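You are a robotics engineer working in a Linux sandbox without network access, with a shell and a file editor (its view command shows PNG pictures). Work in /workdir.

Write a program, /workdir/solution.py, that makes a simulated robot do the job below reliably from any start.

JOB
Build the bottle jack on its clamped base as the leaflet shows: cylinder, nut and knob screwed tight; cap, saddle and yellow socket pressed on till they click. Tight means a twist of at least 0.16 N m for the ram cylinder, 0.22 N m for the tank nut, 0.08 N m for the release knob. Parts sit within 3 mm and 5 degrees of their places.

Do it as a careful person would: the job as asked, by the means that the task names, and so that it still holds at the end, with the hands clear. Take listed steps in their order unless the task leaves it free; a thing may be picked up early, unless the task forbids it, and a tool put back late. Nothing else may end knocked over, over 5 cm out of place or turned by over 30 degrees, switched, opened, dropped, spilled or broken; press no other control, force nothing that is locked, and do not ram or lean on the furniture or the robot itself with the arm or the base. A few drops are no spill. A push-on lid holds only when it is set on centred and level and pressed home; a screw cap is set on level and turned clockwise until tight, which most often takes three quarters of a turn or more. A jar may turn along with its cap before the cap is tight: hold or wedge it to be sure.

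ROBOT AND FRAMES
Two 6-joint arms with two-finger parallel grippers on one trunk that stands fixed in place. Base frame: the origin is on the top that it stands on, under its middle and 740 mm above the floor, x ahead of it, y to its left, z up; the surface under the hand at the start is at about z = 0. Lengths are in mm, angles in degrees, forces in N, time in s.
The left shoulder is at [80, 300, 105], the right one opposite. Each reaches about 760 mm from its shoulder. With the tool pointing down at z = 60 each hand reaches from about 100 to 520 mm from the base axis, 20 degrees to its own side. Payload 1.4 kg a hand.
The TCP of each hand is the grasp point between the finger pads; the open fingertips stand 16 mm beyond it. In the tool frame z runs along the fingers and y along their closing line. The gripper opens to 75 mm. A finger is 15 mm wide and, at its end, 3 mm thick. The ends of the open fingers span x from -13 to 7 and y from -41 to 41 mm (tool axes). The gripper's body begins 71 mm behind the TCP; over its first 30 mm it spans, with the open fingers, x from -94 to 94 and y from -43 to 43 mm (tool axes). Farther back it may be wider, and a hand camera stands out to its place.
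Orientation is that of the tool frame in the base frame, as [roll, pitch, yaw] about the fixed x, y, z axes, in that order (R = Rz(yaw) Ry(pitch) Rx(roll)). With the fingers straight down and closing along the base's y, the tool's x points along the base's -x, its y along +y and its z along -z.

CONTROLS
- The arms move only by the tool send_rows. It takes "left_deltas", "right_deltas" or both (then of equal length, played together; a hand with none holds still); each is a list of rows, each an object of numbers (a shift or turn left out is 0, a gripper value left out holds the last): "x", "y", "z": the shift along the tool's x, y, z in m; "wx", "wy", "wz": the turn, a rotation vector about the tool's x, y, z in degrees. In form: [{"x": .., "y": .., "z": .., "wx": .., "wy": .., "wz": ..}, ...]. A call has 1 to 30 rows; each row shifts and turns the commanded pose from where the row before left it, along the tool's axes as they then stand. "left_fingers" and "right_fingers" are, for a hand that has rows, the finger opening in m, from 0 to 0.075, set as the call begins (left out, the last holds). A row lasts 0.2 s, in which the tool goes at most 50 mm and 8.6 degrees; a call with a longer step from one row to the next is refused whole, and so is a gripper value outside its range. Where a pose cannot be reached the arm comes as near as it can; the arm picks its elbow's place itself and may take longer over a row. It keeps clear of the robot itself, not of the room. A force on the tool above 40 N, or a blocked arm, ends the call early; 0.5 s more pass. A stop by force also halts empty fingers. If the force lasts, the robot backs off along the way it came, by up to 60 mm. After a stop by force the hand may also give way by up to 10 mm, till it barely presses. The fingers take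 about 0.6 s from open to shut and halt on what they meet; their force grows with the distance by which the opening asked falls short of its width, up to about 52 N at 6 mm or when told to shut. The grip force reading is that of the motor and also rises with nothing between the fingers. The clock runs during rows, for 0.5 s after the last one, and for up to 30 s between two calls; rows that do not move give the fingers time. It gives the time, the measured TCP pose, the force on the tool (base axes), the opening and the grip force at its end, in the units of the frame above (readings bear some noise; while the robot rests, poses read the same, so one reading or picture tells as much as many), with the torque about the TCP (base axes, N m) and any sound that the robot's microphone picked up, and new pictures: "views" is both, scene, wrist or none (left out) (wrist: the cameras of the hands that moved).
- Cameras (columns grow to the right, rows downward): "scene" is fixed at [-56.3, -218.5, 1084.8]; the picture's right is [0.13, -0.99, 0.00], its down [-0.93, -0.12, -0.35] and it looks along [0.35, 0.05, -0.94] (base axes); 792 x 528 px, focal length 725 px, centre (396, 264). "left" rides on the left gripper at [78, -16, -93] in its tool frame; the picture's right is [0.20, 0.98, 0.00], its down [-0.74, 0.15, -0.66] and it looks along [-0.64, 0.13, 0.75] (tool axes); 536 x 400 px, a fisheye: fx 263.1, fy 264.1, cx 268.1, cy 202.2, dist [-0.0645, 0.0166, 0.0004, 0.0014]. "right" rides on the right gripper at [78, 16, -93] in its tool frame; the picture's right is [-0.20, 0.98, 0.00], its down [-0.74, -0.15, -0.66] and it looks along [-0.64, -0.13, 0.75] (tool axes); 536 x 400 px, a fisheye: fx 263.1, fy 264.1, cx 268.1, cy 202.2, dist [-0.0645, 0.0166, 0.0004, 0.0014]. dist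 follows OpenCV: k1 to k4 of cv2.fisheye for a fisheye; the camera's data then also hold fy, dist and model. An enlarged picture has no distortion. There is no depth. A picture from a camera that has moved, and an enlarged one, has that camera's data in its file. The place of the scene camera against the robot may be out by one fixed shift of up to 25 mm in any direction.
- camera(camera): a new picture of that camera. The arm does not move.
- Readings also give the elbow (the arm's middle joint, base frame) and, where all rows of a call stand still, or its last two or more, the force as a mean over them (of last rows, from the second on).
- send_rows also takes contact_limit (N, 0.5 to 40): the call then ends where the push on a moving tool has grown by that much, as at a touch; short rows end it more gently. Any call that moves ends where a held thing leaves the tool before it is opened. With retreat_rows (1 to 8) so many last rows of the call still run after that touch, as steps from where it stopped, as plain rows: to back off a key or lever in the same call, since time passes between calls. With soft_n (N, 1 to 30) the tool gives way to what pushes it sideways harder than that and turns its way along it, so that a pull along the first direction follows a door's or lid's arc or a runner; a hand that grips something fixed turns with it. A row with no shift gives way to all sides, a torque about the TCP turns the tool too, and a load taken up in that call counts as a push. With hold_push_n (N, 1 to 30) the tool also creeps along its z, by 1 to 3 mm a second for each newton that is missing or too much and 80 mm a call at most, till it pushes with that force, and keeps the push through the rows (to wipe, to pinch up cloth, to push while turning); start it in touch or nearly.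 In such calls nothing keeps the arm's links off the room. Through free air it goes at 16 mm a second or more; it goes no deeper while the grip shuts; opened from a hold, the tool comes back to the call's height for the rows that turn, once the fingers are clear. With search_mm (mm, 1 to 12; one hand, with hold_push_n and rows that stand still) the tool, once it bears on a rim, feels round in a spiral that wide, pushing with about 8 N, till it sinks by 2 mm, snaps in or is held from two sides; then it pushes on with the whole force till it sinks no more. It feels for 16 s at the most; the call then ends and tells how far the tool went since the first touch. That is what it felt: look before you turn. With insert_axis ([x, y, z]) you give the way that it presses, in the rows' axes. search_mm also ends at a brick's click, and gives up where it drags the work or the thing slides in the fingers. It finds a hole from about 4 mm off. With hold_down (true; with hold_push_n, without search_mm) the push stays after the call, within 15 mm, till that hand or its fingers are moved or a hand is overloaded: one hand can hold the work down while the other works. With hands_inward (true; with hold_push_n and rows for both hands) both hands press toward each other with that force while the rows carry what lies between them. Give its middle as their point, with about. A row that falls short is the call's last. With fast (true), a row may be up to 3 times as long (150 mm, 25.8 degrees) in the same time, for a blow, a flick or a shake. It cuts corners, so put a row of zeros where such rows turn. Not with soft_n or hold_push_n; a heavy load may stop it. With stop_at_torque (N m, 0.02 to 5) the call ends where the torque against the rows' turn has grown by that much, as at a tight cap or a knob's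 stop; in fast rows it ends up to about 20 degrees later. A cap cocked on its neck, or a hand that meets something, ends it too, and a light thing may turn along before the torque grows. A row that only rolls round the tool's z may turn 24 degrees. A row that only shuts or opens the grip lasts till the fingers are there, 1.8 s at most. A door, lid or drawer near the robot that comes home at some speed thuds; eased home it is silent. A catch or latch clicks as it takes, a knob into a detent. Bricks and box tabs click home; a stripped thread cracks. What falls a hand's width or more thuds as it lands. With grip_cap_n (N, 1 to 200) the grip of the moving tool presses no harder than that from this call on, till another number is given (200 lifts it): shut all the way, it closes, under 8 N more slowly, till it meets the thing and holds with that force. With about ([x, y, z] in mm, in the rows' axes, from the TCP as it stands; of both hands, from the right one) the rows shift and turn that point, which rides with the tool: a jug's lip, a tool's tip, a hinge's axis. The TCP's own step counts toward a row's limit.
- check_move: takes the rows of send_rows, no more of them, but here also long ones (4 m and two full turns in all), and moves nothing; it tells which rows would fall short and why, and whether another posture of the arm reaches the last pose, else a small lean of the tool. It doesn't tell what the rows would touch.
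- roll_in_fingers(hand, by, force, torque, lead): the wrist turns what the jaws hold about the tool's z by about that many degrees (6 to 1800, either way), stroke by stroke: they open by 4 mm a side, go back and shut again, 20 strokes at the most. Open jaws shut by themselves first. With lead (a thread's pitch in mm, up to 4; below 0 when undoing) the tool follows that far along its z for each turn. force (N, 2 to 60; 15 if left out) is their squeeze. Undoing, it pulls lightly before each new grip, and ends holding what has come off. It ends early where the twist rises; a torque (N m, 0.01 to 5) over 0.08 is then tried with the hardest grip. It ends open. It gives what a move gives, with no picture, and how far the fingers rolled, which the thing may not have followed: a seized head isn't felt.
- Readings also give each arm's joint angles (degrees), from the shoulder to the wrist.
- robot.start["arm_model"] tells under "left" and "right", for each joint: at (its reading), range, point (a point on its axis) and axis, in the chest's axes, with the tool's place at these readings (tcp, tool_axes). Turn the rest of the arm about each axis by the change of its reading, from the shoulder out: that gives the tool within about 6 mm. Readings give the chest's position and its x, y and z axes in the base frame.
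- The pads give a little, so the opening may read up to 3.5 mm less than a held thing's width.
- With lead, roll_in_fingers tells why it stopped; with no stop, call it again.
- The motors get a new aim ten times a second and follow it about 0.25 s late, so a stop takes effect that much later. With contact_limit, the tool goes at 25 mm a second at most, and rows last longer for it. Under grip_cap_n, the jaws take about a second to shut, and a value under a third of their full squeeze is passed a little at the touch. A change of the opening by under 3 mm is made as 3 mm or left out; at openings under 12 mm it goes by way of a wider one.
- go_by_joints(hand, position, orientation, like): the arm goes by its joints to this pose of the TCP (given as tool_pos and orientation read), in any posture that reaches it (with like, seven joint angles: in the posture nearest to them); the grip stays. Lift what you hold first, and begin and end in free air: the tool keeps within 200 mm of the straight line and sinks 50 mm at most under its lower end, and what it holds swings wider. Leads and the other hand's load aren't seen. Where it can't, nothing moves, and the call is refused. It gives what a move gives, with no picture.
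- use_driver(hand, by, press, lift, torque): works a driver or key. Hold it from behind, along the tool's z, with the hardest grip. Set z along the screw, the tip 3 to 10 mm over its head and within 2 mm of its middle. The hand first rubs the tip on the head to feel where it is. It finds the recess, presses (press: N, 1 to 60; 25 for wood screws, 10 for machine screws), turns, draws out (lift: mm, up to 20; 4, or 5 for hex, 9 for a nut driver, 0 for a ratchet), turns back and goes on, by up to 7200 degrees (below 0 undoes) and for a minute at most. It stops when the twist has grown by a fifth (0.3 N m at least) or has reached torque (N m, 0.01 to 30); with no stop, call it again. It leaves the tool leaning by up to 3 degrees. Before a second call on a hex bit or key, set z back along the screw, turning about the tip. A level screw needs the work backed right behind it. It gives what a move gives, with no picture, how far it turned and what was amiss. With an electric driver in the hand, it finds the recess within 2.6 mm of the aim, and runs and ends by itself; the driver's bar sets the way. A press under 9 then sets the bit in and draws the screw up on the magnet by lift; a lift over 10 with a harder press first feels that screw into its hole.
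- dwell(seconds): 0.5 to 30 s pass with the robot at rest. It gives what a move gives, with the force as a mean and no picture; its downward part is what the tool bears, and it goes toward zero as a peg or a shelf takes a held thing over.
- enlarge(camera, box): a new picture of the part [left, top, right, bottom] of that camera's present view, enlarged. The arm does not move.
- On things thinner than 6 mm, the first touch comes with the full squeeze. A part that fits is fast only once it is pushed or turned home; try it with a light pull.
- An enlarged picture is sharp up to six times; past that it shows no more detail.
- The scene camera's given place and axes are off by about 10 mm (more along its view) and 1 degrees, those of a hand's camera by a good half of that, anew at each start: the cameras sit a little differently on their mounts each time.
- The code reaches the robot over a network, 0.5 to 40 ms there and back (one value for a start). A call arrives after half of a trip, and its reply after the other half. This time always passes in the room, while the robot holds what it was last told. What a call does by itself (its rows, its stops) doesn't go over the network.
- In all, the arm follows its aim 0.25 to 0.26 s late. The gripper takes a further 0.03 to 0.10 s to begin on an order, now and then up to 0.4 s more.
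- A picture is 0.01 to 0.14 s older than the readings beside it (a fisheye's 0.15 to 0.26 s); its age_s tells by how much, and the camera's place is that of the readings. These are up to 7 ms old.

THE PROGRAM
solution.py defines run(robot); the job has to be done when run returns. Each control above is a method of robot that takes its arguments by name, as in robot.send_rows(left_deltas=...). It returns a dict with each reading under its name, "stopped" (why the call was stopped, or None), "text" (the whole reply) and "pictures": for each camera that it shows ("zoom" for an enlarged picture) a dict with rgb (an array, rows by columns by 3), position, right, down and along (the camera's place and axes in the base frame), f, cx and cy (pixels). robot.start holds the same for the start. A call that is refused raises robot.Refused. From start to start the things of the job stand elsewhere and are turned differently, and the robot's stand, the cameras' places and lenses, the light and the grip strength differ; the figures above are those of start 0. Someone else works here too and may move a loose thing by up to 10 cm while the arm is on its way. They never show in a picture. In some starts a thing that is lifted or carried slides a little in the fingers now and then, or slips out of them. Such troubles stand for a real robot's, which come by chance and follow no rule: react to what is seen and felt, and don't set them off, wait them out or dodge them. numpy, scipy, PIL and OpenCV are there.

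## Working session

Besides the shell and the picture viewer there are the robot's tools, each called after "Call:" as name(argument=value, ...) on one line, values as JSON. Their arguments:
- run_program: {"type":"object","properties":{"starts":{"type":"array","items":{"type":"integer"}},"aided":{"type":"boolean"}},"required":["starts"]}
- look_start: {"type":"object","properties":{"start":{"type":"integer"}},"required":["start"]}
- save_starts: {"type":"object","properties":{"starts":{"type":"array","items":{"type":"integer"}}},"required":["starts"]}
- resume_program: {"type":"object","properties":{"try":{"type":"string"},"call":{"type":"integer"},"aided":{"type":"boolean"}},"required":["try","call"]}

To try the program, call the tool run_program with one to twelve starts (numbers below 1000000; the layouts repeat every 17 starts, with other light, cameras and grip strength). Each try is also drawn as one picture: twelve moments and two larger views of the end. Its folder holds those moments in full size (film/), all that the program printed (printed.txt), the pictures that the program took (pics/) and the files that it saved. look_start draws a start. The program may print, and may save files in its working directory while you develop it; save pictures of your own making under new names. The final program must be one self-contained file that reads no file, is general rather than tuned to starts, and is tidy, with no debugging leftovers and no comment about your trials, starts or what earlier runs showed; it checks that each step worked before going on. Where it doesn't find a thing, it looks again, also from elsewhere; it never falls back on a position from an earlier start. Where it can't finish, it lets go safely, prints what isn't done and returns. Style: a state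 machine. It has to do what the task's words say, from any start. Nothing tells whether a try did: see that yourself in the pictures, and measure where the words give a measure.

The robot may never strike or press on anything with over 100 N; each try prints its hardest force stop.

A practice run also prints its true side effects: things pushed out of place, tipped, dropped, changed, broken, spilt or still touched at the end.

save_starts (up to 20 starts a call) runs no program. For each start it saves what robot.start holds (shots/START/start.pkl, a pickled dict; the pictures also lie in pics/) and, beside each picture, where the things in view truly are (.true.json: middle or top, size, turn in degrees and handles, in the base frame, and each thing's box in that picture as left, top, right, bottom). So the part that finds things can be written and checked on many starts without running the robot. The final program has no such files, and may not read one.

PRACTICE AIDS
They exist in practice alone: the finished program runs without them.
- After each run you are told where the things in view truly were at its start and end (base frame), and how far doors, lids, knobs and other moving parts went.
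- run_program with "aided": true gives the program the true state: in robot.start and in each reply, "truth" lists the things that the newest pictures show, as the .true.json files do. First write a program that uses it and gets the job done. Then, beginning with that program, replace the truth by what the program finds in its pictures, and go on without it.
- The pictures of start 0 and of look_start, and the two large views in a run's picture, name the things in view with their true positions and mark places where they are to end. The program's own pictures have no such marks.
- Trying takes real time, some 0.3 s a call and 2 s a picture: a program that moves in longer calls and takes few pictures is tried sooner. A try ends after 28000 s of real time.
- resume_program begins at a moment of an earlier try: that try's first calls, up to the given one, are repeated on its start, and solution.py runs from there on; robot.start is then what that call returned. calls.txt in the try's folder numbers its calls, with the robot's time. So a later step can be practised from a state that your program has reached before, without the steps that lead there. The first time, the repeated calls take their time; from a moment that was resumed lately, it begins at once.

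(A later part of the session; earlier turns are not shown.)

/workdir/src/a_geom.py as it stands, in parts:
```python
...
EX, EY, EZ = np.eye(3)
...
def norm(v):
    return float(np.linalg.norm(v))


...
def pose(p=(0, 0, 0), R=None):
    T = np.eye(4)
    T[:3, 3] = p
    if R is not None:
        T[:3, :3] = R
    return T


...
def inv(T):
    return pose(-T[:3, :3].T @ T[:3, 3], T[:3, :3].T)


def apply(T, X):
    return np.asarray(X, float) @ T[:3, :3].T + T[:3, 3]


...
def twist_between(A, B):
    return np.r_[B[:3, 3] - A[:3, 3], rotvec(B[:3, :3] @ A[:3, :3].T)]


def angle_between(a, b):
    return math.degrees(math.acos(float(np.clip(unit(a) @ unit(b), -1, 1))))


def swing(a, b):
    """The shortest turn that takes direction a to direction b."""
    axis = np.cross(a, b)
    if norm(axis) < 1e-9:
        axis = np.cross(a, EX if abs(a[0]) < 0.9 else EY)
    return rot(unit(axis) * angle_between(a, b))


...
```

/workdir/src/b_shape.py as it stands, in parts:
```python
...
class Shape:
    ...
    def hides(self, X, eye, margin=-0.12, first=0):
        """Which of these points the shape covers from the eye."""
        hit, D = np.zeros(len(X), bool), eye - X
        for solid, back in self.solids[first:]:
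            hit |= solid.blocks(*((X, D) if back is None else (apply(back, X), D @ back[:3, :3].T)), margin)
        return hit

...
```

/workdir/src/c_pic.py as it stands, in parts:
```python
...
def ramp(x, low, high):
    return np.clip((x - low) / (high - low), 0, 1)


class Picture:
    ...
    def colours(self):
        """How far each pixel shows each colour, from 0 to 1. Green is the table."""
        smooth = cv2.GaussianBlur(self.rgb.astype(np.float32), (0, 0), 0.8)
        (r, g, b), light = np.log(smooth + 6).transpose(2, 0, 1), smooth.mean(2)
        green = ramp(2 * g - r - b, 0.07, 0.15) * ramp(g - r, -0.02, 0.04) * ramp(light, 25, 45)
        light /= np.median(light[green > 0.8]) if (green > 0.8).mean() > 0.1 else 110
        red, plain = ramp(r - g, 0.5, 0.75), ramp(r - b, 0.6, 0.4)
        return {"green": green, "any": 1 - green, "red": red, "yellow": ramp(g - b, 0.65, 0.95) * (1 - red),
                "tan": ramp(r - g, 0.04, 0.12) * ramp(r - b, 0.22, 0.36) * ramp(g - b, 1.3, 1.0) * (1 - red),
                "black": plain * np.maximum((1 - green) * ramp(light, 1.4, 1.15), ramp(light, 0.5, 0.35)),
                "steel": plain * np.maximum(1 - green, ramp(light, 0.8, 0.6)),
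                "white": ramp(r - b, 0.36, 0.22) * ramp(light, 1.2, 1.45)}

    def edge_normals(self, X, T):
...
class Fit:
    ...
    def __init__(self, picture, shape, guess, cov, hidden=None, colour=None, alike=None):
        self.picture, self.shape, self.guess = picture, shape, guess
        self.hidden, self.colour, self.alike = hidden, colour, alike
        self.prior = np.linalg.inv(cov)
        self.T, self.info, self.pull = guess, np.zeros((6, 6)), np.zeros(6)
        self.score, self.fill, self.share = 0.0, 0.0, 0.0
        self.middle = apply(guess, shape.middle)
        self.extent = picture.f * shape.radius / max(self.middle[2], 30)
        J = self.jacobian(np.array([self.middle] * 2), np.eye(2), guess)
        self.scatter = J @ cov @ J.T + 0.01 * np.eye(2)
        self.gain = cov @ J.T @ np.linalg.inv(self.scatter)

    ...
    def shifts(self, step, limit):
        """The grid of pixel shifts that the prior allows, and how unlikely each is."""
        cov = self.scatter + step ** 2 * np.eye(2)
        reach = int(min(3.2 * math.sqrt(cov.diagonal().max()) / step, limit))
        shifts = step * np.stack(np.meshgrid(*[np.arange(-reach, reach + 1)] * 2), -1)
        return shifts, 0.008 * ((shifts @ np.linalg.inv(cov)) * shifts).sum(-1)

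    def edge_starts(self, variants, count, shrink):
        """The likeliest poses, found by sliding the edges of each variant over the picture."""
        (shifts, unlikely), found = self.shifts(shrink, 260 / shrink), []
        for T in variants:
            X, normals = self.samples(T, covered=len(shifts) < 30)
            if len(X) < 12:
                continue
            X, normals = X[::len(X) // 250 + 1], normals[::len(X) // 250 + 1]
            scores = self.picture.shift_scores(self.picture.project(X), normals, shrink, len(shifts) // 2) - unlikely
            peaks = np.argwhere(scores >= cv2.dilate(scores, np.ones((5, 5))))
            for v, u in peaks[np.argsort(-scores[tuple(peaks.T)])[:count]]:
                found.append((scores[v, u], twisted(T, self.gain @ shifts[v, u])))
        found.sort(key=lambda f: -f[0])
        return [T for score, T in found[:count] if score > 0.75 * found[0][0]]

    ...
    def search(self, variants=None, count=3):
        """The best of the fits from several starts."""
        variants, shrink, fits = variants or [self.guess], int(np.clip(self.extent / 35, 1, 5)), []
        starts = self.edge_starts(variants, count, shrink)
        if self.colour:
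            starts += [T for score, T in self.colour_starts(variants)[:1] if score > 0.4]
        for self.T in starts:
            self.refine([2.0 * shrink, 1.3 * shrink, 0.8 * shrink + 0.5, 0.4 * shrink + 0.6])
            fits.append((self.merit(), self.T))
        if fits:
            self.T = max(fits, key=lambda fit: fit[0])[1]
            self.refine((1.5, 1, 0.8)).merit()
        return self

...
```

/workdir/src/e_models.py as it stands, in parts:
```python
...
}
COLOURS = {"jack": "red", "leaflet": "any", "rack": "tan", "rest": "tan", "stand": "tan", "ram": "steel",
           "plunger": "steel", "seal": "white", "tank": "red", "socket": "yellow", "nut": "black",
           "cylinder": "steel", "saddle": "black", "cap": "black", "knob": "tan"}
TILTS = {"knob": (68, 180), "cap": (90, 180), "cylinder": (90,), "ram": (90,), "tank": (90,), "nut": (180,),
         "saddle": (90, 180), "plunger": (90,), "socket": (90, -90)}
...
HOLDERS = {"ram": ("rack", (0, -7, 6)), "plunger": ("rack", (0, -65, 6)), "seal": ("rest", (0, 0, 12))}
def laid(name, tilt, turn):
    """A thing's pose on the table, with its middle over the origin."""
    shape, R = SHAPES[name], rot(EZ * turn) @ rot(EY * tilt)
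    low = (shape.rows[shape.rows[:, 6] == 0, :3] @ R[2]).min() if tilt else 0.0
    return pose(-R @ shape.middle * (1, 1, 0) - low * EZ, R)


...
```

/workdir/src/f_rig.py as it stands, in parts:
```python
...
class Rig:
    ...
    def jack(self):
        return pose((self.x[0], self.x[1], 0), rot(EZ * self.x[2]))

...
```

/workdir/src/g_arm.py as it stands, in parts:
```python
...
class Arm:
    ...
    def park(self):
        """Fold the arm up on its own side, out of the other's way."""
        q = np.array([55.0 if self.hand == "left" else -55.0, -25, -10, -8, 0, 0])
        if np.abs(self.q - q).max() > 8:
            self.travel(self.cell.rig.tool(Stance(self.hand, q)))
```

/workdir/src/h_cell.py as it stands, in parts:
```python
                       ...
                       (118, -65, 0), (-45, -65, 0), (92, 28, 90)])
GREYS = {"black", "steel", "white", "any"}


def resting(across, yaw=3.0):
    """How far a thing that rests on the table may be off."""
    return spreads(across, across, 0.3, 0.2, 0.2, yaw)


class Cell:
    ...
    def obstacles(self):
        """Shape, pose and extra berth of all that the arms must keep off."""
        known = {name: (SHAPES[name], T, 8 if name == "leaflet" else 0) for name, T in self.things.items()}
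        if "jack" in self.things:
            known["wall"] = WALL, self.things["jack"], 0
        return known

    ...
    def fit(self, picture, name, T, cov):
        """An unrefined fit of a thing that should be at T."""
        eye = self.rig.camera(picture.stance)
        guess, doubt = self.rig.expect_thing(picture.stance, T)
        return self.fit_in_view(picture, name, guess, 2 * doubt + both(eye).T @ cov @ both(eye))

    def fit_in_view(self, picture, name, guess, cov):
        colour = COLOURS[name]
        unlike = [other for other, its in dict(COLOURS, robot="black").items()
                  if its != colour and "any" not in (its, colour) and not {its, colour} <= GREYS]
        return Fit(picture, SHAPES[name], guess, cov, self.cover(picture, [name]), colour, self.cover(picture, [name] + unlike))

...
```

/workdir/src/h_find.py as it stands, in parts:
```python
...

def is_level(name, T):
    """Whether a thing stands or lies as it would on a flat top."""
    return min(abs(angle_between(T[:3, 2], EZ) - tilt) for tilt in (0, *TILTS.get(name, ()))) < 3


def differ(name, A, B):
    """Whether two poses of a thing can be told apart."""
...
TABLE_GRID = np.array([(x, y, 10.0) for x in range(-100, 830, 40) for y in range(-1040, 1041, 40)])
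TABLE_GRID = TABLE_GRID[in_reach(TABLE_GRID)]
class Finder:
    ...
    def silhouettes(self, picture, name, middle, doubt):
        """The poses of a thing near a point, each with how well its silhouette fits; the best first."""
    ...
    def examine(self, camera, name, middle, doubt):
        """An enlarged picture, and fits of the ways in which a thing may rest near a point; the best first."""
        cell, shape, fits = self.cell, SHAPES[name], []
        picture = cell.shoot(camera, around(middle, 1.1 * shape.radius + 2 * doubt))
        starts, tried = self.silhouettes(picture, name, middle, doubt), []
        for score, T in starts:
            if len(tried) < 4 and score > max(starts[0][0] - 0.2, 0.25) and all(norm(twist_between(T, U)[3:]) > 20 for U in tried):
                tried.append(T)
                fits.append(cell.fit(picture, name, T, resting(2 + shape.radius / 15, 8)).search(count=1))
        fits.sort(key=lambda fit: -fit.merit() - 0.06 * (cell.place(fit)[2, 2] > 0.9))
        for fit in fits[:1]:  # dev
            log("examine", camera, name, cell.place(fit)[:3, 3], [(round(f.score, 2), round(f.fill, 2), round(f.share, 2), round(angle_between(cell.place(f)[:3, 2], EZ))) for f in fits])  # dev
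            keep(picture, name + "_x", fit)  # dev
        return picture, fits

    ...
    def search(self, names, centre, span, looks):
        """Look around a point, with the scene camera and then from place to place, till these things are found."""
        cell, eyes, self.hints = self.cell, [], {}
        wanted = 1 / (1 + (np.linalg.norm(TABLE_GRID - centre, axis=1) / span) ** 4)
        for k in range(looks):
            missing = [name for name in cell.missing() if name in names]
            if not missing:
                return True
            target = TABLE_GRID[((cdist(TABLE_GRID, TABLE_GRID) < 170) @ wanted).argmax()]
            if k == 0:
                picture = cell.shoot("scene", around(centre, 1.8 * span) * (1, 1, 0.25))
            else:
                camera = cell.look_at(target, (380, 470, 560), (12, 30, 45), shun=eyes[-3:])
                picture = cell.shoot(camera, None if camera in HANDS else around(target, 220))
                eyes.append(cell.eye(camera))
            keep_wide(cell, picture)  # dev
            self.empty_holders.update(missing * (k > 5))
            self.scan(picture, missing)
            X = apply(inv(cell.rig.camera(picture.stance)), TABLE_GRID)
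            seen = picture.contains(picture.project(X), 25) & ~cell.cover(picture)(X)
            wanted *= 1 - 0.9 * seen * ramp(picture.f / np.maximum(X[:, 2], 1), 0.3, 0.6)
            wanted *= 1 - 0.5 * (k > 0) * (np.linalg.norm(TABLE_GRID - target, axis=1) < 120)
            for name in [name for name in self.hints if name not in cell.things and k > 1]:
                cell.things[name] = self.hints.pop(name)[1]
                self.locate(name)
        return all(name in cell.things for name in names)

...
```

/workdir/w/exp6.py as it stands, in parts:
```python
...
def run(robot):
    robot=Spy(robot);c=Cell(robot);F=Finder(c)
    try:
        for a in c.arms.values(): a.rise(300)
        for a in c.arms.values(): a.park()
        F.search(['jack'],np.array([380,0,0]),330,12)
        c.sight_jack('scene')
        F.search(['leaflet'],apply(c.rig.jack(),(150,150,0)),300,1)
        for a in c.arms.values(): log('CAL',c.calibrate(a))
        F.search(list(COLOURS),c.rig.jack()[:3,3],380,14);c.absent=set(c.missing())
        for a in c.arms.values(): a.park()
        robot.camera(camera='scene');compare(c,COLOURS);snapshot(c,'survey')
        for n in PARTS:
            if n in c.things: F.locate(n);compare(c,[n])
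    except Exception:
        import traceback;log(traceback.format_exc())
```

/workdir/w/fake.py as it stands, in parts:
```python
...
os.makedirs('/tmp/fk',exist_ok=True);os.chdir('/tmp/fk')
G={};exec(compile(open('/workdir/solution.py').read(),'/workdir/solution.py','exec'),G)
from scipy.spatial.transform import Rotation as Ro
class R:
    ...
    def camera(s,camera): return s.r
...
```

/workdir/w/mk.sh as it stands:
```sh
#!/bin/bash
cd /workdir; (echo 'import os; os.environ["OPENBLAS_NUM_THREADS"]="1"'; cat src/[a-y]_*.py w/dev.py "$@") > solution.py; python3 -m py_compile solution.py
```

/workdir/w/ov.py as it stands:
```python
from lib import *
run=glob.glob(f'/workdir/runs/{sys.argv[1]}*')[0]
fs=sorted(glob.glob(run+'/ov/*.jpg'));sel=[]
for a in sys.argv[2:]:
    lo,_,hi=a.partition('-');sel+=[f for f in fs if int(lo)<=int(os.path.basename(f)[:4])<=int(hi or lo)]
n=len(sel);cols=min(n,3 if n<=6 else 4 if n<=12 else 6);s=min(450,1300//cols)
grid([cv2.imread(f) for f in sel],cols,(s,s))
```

```bash
cd /workdir; python3 - <<'E'
import re
def sub(f,a,b):
    s=open(f).read();assert s.count(a)==1,(f,a,s.count(a));open(f,'w').write(s.replace(a,b))
sub('src/c_pic.py','''        light /= np.median(light[green > 0.8]) if (green > 0.8).mean() > 0.1 else 110
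        red, plain = ramp(r - g, 0.5, 0.75), ramp(r - b, 0.6, 0.4)
        return {"green": green, "any": 1 - green, "red": red, "yellow": ramp(g - b, 0.65, 0.95) * (1 - red),
                "tan": ramp(r - g, 0.04, 0.12) * ramp(r - b, 0.22, 0.36) * ramp(g - b, 1.3, 1.0) * (1 - red),
                "black": plain * np.maximum((1 - green) * ramp(light, 1.4, 1.15), ramp(light, 0.5, 0.35)),
                "steel": plain * np.maximum(1 - green, ramp(light, 0.8, 0.6)),
                "white": ramp(r - b, 0.36, 0.22) * ramp(light, 1.2, 1.45)}
''','''        table = green > 0.8
        if table.mean() > 0.1:
            light, r, b = light / np.median(light[table]), r + np.median((g - r)[table]) - 0.15, b + np.median((g - b)[table]) - 0.12
        else:
            light /= 110
        red, plain = ramp(r - g, 0.5, 0.75), ramp(r - b, 0.6, 0.4)
        tan = ramp(r - g, 0.03, 0.1) * ramp(r - b, 0.2, 0.32) * ramp(g - b, 1.3, 1.0) * (1 - red)
        return {"green": green, "any": 1 - green, "red": red, "yellow": ramp(g - b, 0.65, 0.95) * (1 - red), "tan": tan,
                "pale": np.maximum(tan, plain * (1 - green) * ramp(light, 0.9, 1.2)),
                "black": plain * np.maximum((1 - green) * ramp(light, 1.4, 1.15), ramp(light, 0.5, 0.35)),
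                "steel": plain * np.maximum(1 - green, ramp(light, 0.8, 0.6)),
                "white": ramp(r - b, 0.36, 0.22) * ramp(light, 1.2, 1.45)}
''')
sub('src/c_pic.py','''        self.extent = picture.f * shape.radius / max(self.middle[2], 30)
''','''        self.extent = picture.f * shape.radius / max(self.middle[2], 30)
        self.shrink = int(np.clip(self.extent / 35, 1, 5))
''')
sub('src/c_pic.py','''    def edge_starts(self, variants, count, shrink):
        """The likeliest poses, found by sliding the edges of each variant over the picture."""
        (shifts, unlikely), found = self.shifts(shrink, 260 / shrink), []
''','''    def edge_starts(self, variants, count):
        """The likeliest poses, found by sliding the edges of each variant over the picture."""
        (shifts, unlikely), found = self.shifts(self.shrink, 260 / self.shrink), []
''')
sub('src/c_pic.py','normals, shrink, len(shifts) // 2) - unlikely','normals, self.shrink, len(shifts) // 2) - unlikely')
sub('src/c_pic.py','''        variants, shrink, fits = variants or [self.guess], int(np.clip(self.extent / 35, 1, 5)), []
        starts = self.edge_starts(variants, count, shrink)
''','''        variants, shrink, fits = variants or [self.guess], self.shrink, []
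        starts = self.edge_starts(variants, count)
''')
sub('src/e_models.py','"rest": "tan"','"rest": "pale"')
sub('src/h_cell.py','''GREYS = {"black", "steel", "white", "any"}
''','''KINDRED = ({"black", "steel", "white", "pale"}, {"tan", "pale"})
''')
sub('src/h_cell.py','not {its, colour} <= GREYS]','not any({its, colour} <= kin for kin in KINDRED)]')
sub('src/h_find.py','''        starts, tried = self.silhouettes(picture, name, middle, doubt), []
        for score, T in starts:
            if len(tried) < 4 and score > max(starts[0][0] - 0.2, 0.25) and all(norm(twist_between(T, U)[3:]) > 20 for U in tried):
''','''        starts, tried, eye = self.silhouettes(picture, name, middle, doubt), [], cell.rig.camera(picture.stance)
        starts = [T for score, T in starts if score > max(starts[0][0] - 0.2, 0.25)]
        if starts[4:]:
            by_edges = cell.fit(picture, name, starts[0], resting(2, 0.2)).edge_starts([inv(eye) @ T for T in starts], 2)
            starts[1:1] = [eye @ T for T in by_edges]
        for T in starts:
            if len(tried) < 5 and all(norm(twist_between(T, U)[3:]) > 20 for U in tried):
''')
sub('src/h_find.py','''        wanted = 1 / (1 + (np.linalg.norm(TABLE_GRID - centre, axis=1) / span) ** 4)
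''','''        wanted = 1 / (1 + (np.linalg.norm(TABLE_GRID - centre, axis=1) / span) ** 4)
        for name, (shape, T, _) in cell.obstacles().items():
            if name in ("leaflet", "wall"):
                wanted *= ~shape.hides(apply(inv(T), TABLE_GRID), apply(inv(T), 100 * EZ), 25)
''')
sub('src/h_find.py','''def is_level(name, T):
    """Whether a thing stands or lies as it would on a flat top."""
    return min(abs(angle_between(T[:3, 2], EZ) - tilt) for tilt in (0, *TILTS.get(name, ()))) < 3
''','''def is_level(name, T):
    """Whether a thing stands or lies as it would on the table or on its holder."""
    ways = [laid(name, tilt, 0) for tilt in (0, *TILTS.get(name, ()))] + [pose(HOLDERS[name][1])] * (name in HOLDERS) \\
        if name in HOLDERS else [laid(name, tilt, 0) for tilt in (0, *TILTS.get(name, ()))]
    return any(abs(angle_between(T[:3, 2], EZ) - angle_between(U[:3, 2], EZ)) < 3 and abs(T[2, 3] - U[2, 3]) < 4 for U in ways)
''')
sub('src/h_find.py','''    ways = [laid(name, tilt, 0) for tilt in (0, *TILTS.get(name, ()))] + [pose(HOLDERS[name][1])] * (name in HOLDERS) \\
        if name in HOLDERS else [laid(name, tilt, 0) for tilt in (0, *TILTS.get(name, ()))]
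    return any(abs(angle_between(T[:3, 2], EZ) - angle_between(U[:3, 2], EZ)) < 3 and abs(T[2, 3] - U[2, 3]) < 4 for U in ways)
''','''    ways = [laid(name, tilt, 0) for tilt in (0, *TILTS.get(name, ()))] + ([pose(HOLDERS[name][1])] if name in HOLDERS else [])
    return any(abs(tilt_of(T) - tilt_of(U)) < 3 and abs(T[2, 3] - U[2, 3]) < 4 for U in ways)
''')
sub('src/a_geom.py','''def swing(a, b):''','''def tilt_of(T):
    return angle_between(T[:3, 2], EZ)


def swing(a, b):''')
sub('w/exp6.py',"        F.search(list(COLOURS),c.rig.jack()","        for a in c.arms.values(): a.park()\n        F.search(list(COLOURS),c.rig.jack()")
E
cat > w/sub.py <<'E'
def sub(f,a,b):
    f='/workdir/'+(f if '/' in f else __import__('glob').glob('src/'+f+'*.py',root_dir='/workdir')[0])
    s=open(f).read();assert s.count(a)==1,(f,a[:80],s.count(a));open(f,'w').write(s.replace(a,b))
E
w/mk.sh w/exp6.py; timeout 300 python3 w/fake.py 8; tail -5 /tmp/fk/log.txt
```

```text
[276|289|406]    > l 13  0.0 [  51.  -151.5  219.2] tilt [16.6  2.4] F [0.4 0.2 0.1] L [-0.  0.  0.] Tz -0.03 w 25.0 0.1
[277|290|407] locate socket left [(0.33, [156.0, -100.0, -3.0], 0)]
[278|290|407]    > l 16  0.0 [  25.7 -242.3  197.7] tilt [20.  11.7] F [0.4 0.2 0.1] L [-0.  0.  0.] Tz -0.03 w 25.0 0.1
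[279|296|415] locate socket left [(0.32, [156.0, -100.0, -3.0], 0), (0.24, [150.0, -84.0, 13.0], 90), (0.22, [88.0, -98.0, 33.0], 70), (0.18, [86.0, -101.0, 29.0], 70)]
[279|296|415] CMP socket MISSING
```

Call:
run_program(starts=[6,8], aided=true)

```text
start 6: the program ran to its end; ended at 230 s after 109 calls; force stops 0; side effects: none; picture: runs/023_start6/film.png
truly, at the start (base frame, mm): tank seal middle [278.0, -222.0, 14.0], turned -68.0 degrees; jack ram middle [283.0, 209.0, 77.0], turned -90.0 degrees; oil tank middle [481.0, 207.0, 50.0], turned 62.0 degrees; pump plunger middle [225.0, 209.0, 36.0], turned -90.0 degrees; overload valve cap middle [326.0, -237.0, 11.0], turned 71.0 degrees; release knob middle [272.0, -57.0, 17.0], turned 75.0 degrees; ram cylinder middle [310.0, 372.0, 56.0], turned 106.0 degrees; tank nut middle [535.0, 337.0, 12.0], turned 135.0 degrees; jack saddle middle [512.0, 99.0, 8.0], turned 45.0 degrees; handle socket middle [174.0, 4.0, 16.0], turned -172.0 degrees; tube rack middle [290.0, 209.0, 13.0], turned -90.0 degrees; seal rest middle [278.0, -222.0, 6.0], turned -68.0 degrees; valve stand middle [430.0, -150.0, 11.0], turned -90.0 degrees; leaflet middle [599.0, -186.0, 133.0], turned -95.0 degrees
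truly, at the end (base frame, mm): tank seal middle [278.0, -222.0, 14.0], turned -68.0 degrees; jack ram middle [283.0, 209.0, 77.0], turned -90.0 degrees; oil tank middle [481.0, 207.0, 50.0], turned 62.0 degrees; pump plunger middle [225.0, 209.0, 36.0], turned -90.0 degrees; overload valve cap middle [326.0, -237.0, 11.0], turned 71.0 degrees; release knob middle [272.0, -57.0, 17.0], turned 75.0 degrees; ram cylinder middle [310.0, 372.0, 56.0], turned 106.0 degrees; tank nut middle [535.0, 337.0, 12.0], turned 135.0 degrees; jack saddle middle [512.0, 99.0, 8.0], turned 45.0 degrees; handle socket middle [174.0, 4.0, 16.0], turned -172.0 degrees; tube rack middle [290.0, 209.0, 13.0], turned -90.0 degrees; seal rest middle [278.0, -222.0, 6.0], turned -68.0 degrees; valve stand middle [430.0, -150.0, 11.0], turned -90.0 degrees

start 8: the program ran to its end; ended at 246 s after 107 calls; force stops 0; side effects: none; picture: runs/023_start8/film.png
truly, at the start (base frame, mm): tank seal middle [243.0, -230.0, 14.0], turned -126.0 degrees; jack ram middle [406.0, 132.0, 77.0], turned -94.0 degrees; oil tank middle [333.0, 353.0, 50.0], turned -5.0 degrees; pump plunger middle [348.0, 135.0, 36.0], turned -94.0 degrees; overload valve cap middle [421.0, -114.0, 8.0], turned -178.0 degrees; release knob middle [245.0, 41.0, 9.0], turned -109.0 degrees; ram cylinder middle [440.0, 304.0, 56.0], turned 49.0 degrees; tank nut middle [153.0, 125.0, 12.0], turned 98.0 degrees; jack saddle middle [166.0, -38.0, 8.0], turned -58.0 degrees; handle socket middle [145.0, -100.0, 16.0], turned 67.0 degrees; valve stand middle [380.0, -200.0, 11.0], turned -90.0 degrees; leaflet middle [575.0, -297.0, 133.0], turned -94.0 degrees; tube rack middle [413.0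, 131.0, 13.0], turned -94.0 degrees; seal rest middle [243.0, -230.0, 6.0], turned -126.0 degrees
truly, at the end (base frame, mm): tank seal middle [243.0, -230.0, 14.0], turned -126.0 degrees; jack ram middle [406.0, 132.0, 77.0], turned -94.0 degrees; oil tank middle [333.0, 353.0, 50.0], turned -5.0 degrees; pump plunger middle [348.0, 135.0, 36.0], turned -94.0 degrees; overload valve cap middle [421.0, -114.0, 8.0], turned -178.0 degrees; release knob middle [245.0, 41.0, 9.0], turned -109.0 degrees; ram cylinder middle [440.0, 304.0, 56.0], turned 49.0 degrees; jack saddle middle [166.0, -38.0, 8.0], turned -58.0 degrees; handle socket middle [145.0, -100.0, 16.0], turned 67.0 degrees; seal rest middle [243.0, -230.0, 6.0], turned -126.0 degrees; valve stand middle [380.0, -200.0, 11.0], turned -90.0 degrees; tube rack middle [413.0, 131.0, 13.0], turned -94.0 degrees
```

```bash
cd /workdir; for s in 6 8; do echo == $s; w/lg 023_start$s | grep -E 'CMP|locate|found|wide|Error|line |CAL' | cut -c1-200; tail -1 runs/023_start$s/log.txt; done
```

```text
== 6
5 wide scene
9 wide left
10 found jack [369.09 73.17 0.] -91.43
12 wide scene
14 CAL False
26 CAL True
28 wide scene
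31 found rack [286.2 207.59 -0.36] -90.19
33 found stand [425.23 -152.01 -0.03] -90.33
34 found ram [277.79 206.34 6.66] -90.22
35 found plunger [221.33 208.02 5.73] -90.2
37 found socket [172.84 4.97 -1.55] -172.39
38 found nut [533.22 336.56 -1.73] 45.84
42 found knob [271.52 -56.06 -1.75] 0.09
44 wide right
47 found tank [479.42 204.09 -0.6] 1.37
48 found cylinder [309.07 371.92 -0.92] 3.32
49 found saddle [510.09 96.21 -1.13] 0.04
50 wide scene
52 locate cap scene [(0.78, [325.0, -237.0, 14.0], 180), (0.77, [335.0, -232.0, 8.0], 90), (0.75, [325.0, -244.0, 9.0], 90), (0.74, [322.0, -230.0, 9.0], 90)]
53 locate cap scene [(0.86, [330.0, -234.0, -2.0], 27), (0.86, [334.0, -232.0, 11.0], 159), (0.84, [336.0, -231.0, 9.0], 143), (0.78, [327.0, -236.0, 13.0], 180)]
54 locate cap scene [(0.87, [332.0, -233.0, -4.0], 27), (0.86, [341.0, -229.0, 7.0], 143), (0.86, [343.0, -227.0, 6.0], 159), (0.78, [329.0, -234.0, 12.0], 179)]
55 locate cap scene [(0.91, [331.0, -233.0, -3.0], 27), (0.9, [339.0, -228.0, -8.0], 27), (0.87, [342.0, -228.0, 6.0], 143), (0.86, [346.0, -225.0, 4.0], 159)]
56 wide scene
57 wide scene
58 found leaflet [585.4 -190.93 3.25] -95.19
62 wide left
63 found rest [278.61 -227.1 0.1] 111.93
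64 found seal [278.44 -226.25 13.09] 112.0
66 CMP leaflet [-11. -2.] 0 0 BAD
66 CMP rack [-1. 0.] 0 0 
66 CMP rest [2. -2.] 0 1 
66 CMP stand [-3. 1.] 0 0 
66 CMP ram [-3. -1.] 0 0 
66 CMP plunger [-1. 1.] 0 0 
66 CMP seal [2. -1.] 0 1 
66 CMP tank [-0. -2.] 0 0 
66 CMP socket [1. 4.] 0 0 
66 CMP nut [0. 0.] 1 0 
66 CMP cylinder [2. 0.] 0 1 
66 CMP saddle [-0. -1.] 0 0 
66 CMP cap [10. 9.] 0 2 BAD
66 CMP knob [2. 4.] 0 0 
68 locate knob right [(1.23, [266.0, -58.0, -1.0], 0), (0.86, [289.0, -45.0, 11.0], 63), (0.7, [298.0, -47.0, 4.0], 68), (0.68, [285.0, -34.0, 6.0], 68)]
70 locate knob right [(1.24, [267.0, -63.0, -1.0], 0), (0.7, [295.0, -81.0, 6.0], 68), (0.7, [289.0, -45.0, 11.0], 63), (0.69, [297.0, -59.0, 5.0], 68)]
70 CMP knob [-3. -3.] 0 0 
72 locate cap right [(0.71, [316.0, -241.0, 3.0], 25), (0.54, [320.0, -238.0, 5.0], 1), (0.39, [319.0, -244.0, 10.0], 90), (0.38, [320.0, -242.0, 14.0], 180)]
75 locate cap right [(0.73, [314.0, -239.0, 3.0], 25), (0.49, [317.0, -236.0, 0.0], 0), (0.45, [322.0, -238.0, 5.0], 18), (0.41, [320.0, -239.0, 5.0], 5)]
75 CMP cap [-8. 3.] 0 0 
77 locate seal right [(0.93, [268.0, -222.0, 12.0], 0)]
79 locate seal right [(0.94, [271.0, -224.0, 12.0], 0)]
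79 CMP seal [-3. 0.] 0 0 
82 locate cylinder left [(1.24, [306.0, 379.0, -1.0], 1), (0.57, [285.0, 379.0, 15.0], 91), (0.56, [399.0, 380.0, 13.0], 91)]
84 locate cylinder left [(1.21, [297.0, 378.0, -1.0], 1), (0.49, [285.0, 379.0, 15.0], 91), (0.46, [306.0, 499.0, 33.0], 91), (0.35, [399.0, 380.0, 13.0], 91)]
84 CMP cylinder [-11. 6.] 0 1 BAD
86 locate ram left [(0.84, [276.0, 216.0, 3.0], 1), (0.4, [369.0, 230.0, 3.0], 89), (0.3, [245.0, 270.0, 15.0], 90), (0.25, [280.0, 229.0, 11.0], 88)]
88 locate ram left [(0.85, [283.0, 208.0, 8.0], 1), (0.4, [197.0, 183.0, 0.0], 91), (0.36, [296.0, 184.0, 16.0], 89), (0.35, [245.0, 270.0, 15.0], 90)]
88 CMP ram [1. 0.] 0 1 
90 locate tank left [(1.46, [480.0, 208.0, 0.0], 1), (0.65, [551.0, 189.0, 25.0], 90)]
92 locate tank left [(1.45, [472.0, 217.0, -1.0], 1), (0.67, [544.0, 205.0, 33.0], 89)]
92 CMP tank [-7. 12.] 0 1 BAD
94 locate nut left [(1.11, [524.0, 345.0, -1.0], 0), (0.7, [525.0, 340.0, 19.0], 178)]
96 locate nut left [(1.13, [523.0, 340.0, 1.0], 0), (0.72, [524.0, 344.0, 17.0], 177), (0.72, [524.0, 346.0, 23.0], 179)]
96 CMP nut [-12. 6.] 1 0 BAD
98 locate saddle left [(1.23, [506.0, 110.0, -1.0], 1), (1.09, [506.0, 110.0, 14.0], 179), (0.81, [506.0, 111.0, 13.0], 87), (0.78, [502.0, 97.0, 13.0], 89)]
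100 locate saddle left [(1.24, [504.0, 103.0, -3.0], 1), (1.11, [504.0, 102.0, 11.0], 180), (0.69, [502.0, 96.0, 13.0], 89), (0.67, [499.0, 112.0, 11.0], 90)]
100 CMP saddle [-4. 6.] 0 1 
102 locate plunger left [(0.72, [217.0, 218.0, 7.0], 1), (0.7, [214.0, 210.0, 16.0], 78), (0.45, [247.0, 183.0, 6.0], 88), (0.45, [292.0, 193.0, 4.0], 91)]
105 locate plunger left [(0.78, [222.0, 209.0, 7.0], 1), (0.45, [247.0, 183.0, 6.0], 88), (0.45, [292.0, 193.0, 4.0], 91), (0.37, [214.0, 208.0, 17.0], 77)]
105 CMP plunger [10. -3.] 0 1 BAD
107 locate socket left [(1.27, [170.0, 0.0, -1.0], 1), (1.03, [170.0, 0.0, -1.0], 1), (0.71, [182.0, -7.0, -4.0], 86), (0.66, [183.0, -6.0, 9.0], 90)]
109 locate socket left [(1.37, [176.0, 9.0, -1.0], 0), (1.1, [176.0, 9.0, -1.0], 0), (0.75, [156.0, 6.0, 19.0], 92), (0.74, [195.0, 12.0, 15.0], 90)]
109 CMP socket [9. 7.] -1 0 BAD
[109|253|84] CMP socket [9. 7.] -1 0 BAD
== 8
5 wide scene
6 found jack [325.27 31.3 0.] -89.95
8 wide scene
9 found leaflet [573.55 -300.87 1.89] -93.81
25 CAL True
41 CAL True
43 wide scene
44 found rack [415.17 129.41 -0.17] -93.37
45 found rest [246.61 -233.11 -2.58] 53.84
46 found stand [383.12 -202.29 -1.29] -90.08
47 found ram [407.78 129.55 6.3] -93.39
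48 found plunger [350.15 133.19 5.83] -93.37
49 found seal [246.28 -233.01 11.02] 53.78
50 found tank [334.6 351.93 -1.24] 0.72
51 found socket [147.41 -103.3 -0.38] 67.67
52 found nut [154.98 122.22 -0.32] 8.08
53 found cylinder [441.58 301.98 0.6] -0.02
54 found saddle [168.57 -41.04 -0.78] -0.02
55 found cap [423.71 -116.05 -0.26] -0.05
56 found knob [261.76 38.62 2.95] -178.58
57 CMP leaflet [-0. 1.] 0 0 
57 CMP rack [-0. 0.] 0 0 
57 CMP rest [0. -0.] 0 0 
57 CMP stand [-0. 0.] 0 0 
57 CMP ram [-1. -0.] 0 0 
57 CMP plunger [-0. 0.] 0 0 
57 CMP seal [0. -0.] 0 0 
57 CMP tank [0. 1.] 0 0 
57 CMP socket [-0. -0.] 0 0 
57 CMP nut [0. 0.] 0 0 
57 CMP cylinder [-1. -1.] 0 1 
57 CMP saddle [0. -0.] 0 0 
57 CMP cap [-0. 0.] 0 0 
57 CMP knob [-1. -0.] 0 0 
59 locate knob left [(1.15, [263.0, 38.0, 3.0], 68), (0.85, [253.0, 17.0, 2.0], 68), (0.81, [230.0, 43.0, -1.0], 0), (0.69, [241.0, 35.0, 33.0], 180)]
61 locate knob left [(1.02, [262.0, 38.0, 4.0], 68), (0.71, [261.0, 30.0, 3.0], 68), (0.64, [253.0, 17.0, 1.0], 68), (0.6, [230.0, 43.0, -1.0], 0)]
61 CMP knob [-0. -0.] 0 0 
65 locate cap right [(1.4, [424.0, -115.0, -0.0], 0), (1.15, [424.0, -115.0, 12.0], 180), (0.83, [416.0, -121.0, 10.0], 90), (0.8, [427.0, -113.0, 10.0], 90)]
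69 locate cap left [(1.35, [425.0, -118.0, 1.0], 0), (1.1, [425.0, -119.0, 14.0], 180), (0.75, [425.0, -125.0, 7.0], 90), (0.74, [426.0, -112.0, 7.0], 90)]
69 CMP cap [1. -1.] 0 0 
73 locate seal right [(0.9, [245.0, -232.0, 12.0], 0)]
75 locate seal right [(0.91, [245.0, -234.0, 13.0], 0)]
75 CMP seal [-1. -0.] 0 0 
78 locate cylinder left [(1.18, [442.0, 303.0, -1.0], 0), (0.6, [424.0, 302.0, 15.0], 90), (0.57, [539.0, 301.0, 13.0], 90)]
80 locate cylinder left [(1.16, [442.0, 304.0, -1.0], 0), (0.43, [539.0, 301.0, 13.0], 90), (0.41, [424.0, 302.0, 15.0], 90)]
80 CMP cylinder [-0. 1.] 0 0 
82 locate ram left [(0.69, [409.0, 130.0, 7.0], 0), (0.68, [413.0, 132.0, 3.0], 1), (0.41, [388.0, 178.0, 12.0], 90), (0.2, [477.0, 229.0, 10.0], 90)]
84 locate ram left [(0.71, [410.0, 129.0, 7.0], 0), (0.45, [493.0, 97.0, 11.0], 90), (0.45, [358.0, 120.0, 12.0], 90), (0.37, [411.0, 128.0, 150.0], 178)]
84 CMP ram [1. -1.] 0 0 
86 locate tank left [(1.44, [335.0, 353.0, -0.0], 0)]
88 locate tank left [(1.45, [334.0, 353.0, -1.0], 0)]
88 CMP tank [-1. 1.] 0 0 
91 locate nut right [(1.37, [155.0, 124.0, 0.0], 0), (0.77, [153.0, 120.0, 20.0], 180)]
94 locate nut left [(1.28, [152.0, 122.0, 2.0], 0), (0.77, [156.0, 124.0, 21.0], 180)]
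94 CMP nut [-2. -0.] 0 0 
96 locate saddle left [(1.33, [169.0, -43.0, 0.0], 1), (1.23, [169.0, -43.0, 15.0], 180), (0.78, [165.0, -33.0, 14.0], 90), (0.76, [169.0, -44.0, 14.0], 90)]
98 locate saddle left [(1.29, [168.0, -43.0, -0.0], 0), (1.15, [168.0, -43.0, 15.0], 180), (0.68, [165.0, -33.0, 14.0], 90), (0.63, [168.0, -43.0, 13.0], 90)]
98 CMP saddle [0. -1.] 0 0 
100 locate plunger left [(0.56, [301.0, 109.0, -1.0], 0), (0.53, [351.0, 133.0, 7.0], 0), (0.45, [339.0, 70.0, 6.0], 90), (0.45, [334.0, 138.0, 6.0], 90)]
102 locate plunger left [(0.65, [349.0, 132.0, 8.0], 0), (0.45, [330.0, 169.0, 6.0], 90), (0.38, [309.0, 93.0, 26.0], 54), (0.37, [309.0, 135.0, 68.0], 144)]
102 CMP plunger [-1. -1.] 0 0 
104 locate socket left [(1.37, [148.0, -106.0, 1.0], 0), (0.84, [152.0, -94.0, 10.0], 90), (0.78, [147.0, -106.0, 1.0], 0), (0.71, [144.0, -122.0, 9.0], 90)]
107 locate socket left [(1.25, [147.0, -104.0, 1.0], 1), (1.05, [147.0, -104.0, 1.0], 0), (0.71, [152.0, -94.0, 10.0], 90), (0.63, [144.0, -122.0, 9.0], 90)]
107 CMP socket [0. -0.] 1 1 
[107|217|46] CMP socket [ 0. -0.] 1 1 
```

```bash
cd /workdir; w/lg 023_start6 0 30 | cut -c1-170; cd w; python3 ov.py 023_start6 5-13 28 57 58
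```

```text
1 > l 16 3.8 [392.3 296. 301.4] tilt [29.6 -0.7] F [0.8 -0.1 0.8] L [0.7 0.7 1.7] Tz 0.04 w 75.1 0.1
2 > r 16 7.5 [394. -296.2 310.1] tilt [31.2 0.5] F [3.4 -0.2 4.8] L [0. -0.8 0.5] Tz 0.05 w 75.1 0.1
3 > l 12 10.4 [174. 469.1 324.5] tilt [22.7 31.1] F [1.1 -0.4 1.7] L [-0.9 0.3 -0.6] Tz 0.03 w 75.1 0.1
4 > r 12 13.4 [174.7 -469.3 324.5] tilt [22.7 -31.1] F [0.4 0.5 -0.4] L [-1.3 0.2 -0.6] Tz 0.02 w 75.1 0.1
5 wide scene
6 examine scene jack [353.45 96.23 4.28] [(0.56, 0.47, 0.74, 1), (0.19, 0.59, 1.0, 2), (0.21, 0.48, 1.0, 1), (0.18, 0.46, 0.91, 1), (0.17, 0.44, 0.98, 0)]
7 > l 30 21.7 [296.9 133.9 317.2] tilt [31.5 -12.6] F [1.5 -1.5 1.9] L [0. 0.3 -0.3] Tz -0.02 w 75.1 0.0
8 > l 2 22.6 [296.8 134.1 316.4] tilt [31.4 -12.5] F [0.4 -0.8 1.7] L [0. -0.1 0.5] Tz -0.02 w 75.1 0.1
9 wide left
10 examine left jack [370.32 71.61 -1.45] [(0.74, 0.83, 1.0, 0), (0.28, 0.82, 1.0, 2), (0.23, 0.66, 0.99, 2), (0.26, 0.51, 1.0, 1), (0.16, 0.65, 1.0, 2)]
10 found jack [369.09 73.17 0.] -91.43
11 jack scene 0.56 0.74 [-28.09 -3.95 13.53 -0.46 -1.87 0.18]
12 wide scene
14 examine scene leaflet [626.2 27.9 -7.49] [(0.63, 0.15, 0.49, 0)]
14 CAL False
15 > l 30 33.4 [-392.6 -202.4 335.7] tilt [-33.1 22.9] F [1.9 -0.4 4.3] L [-1.4 -3.6 -11.6] Tz 0.05 w 75.1 0.1
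16 > l 3 34.5 [-388.8 -204.9 323.] tilt [-31.7 21.7] F [0.4 0.4 0.7] L [0.4 0.1 0.6] Tz 0.0 w 75.1 0.1
17 > r 17 38.5 [118.6 -68.3 318.5] tilt [-27.4 12.1] F [-1.8 -1.9 -3.4] L [-0.5 1.5 -0.5] Tz 0.0 w 75.1 0.0
18 > r 3 cap=200 fingers=0.025 40.0 [118.1 -68.5 318.7] tilt [-27.3 12.] F [-0.2 -1.2 -1.] L [-0.1 0.6 -0.5] Tz 0.0 w 24.9 0.0
19 fingers right 24.9 0.9 [-0.73 -2.59 2.62 -0.28 -0.26 -0.28]
20 jack right 0.79 0.98 [6.6 -5.09 0.68 -0.41 -0.37 2.43]
21 > r 6 42.3 [141.3 -41.8 312.3] tilt [-31.9 6.5] F [-0.2 0.1 0.6] L [0.7 -0.6 -1.1] Tz 0.0 w 24.9 0.1
22 > r 3 cap=200 fingers=0.075 43.9 [141.4 -41.7 311.4] tilt [-32.1 6.3] F [1. 0.4 1.6] L [0.5 -0.3 0.1] Tz 0.03 w 75.1 0.0
23 fingers right 75.1 0.89 [0.02 0.09 0.4 0.01 -0.02 -0.07]
24 jack right 0.81 0.96 [-1.02 0.2 0.55 -0.23 -0.16 -0.08]
25 > r 3 45.4 [142.2 -41.2 310.8] tilt [-32.1 6.] F [-2.5 -0.2 -2.8] L [1. -0.7 0.2] Tz 0.01 w 75.1 0.2
26 jack right 0.81 0.95 [-0.06 0.26 0.36 -0.1 -0.07 -0.]
26 CAL True
27 > r 17 50.2 [550.7 -196.6 321.4] tilt [29.9 22.9] F [1.1 0.1 1.6] L [-2.5 -0.6 0.5] Tz -0.01 w 75.1 0.0
28 wide scene
29 examine scene leaflet [852.68 693.68 -1.02] [(0.27, 0.23, 0.93, 0), (0.16, 0.33, 0.83, 0)]
30 examine scene leaflet [563.92 -297.69 -0.01] [(0.24, 0.23, 0.69, 0)]
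```

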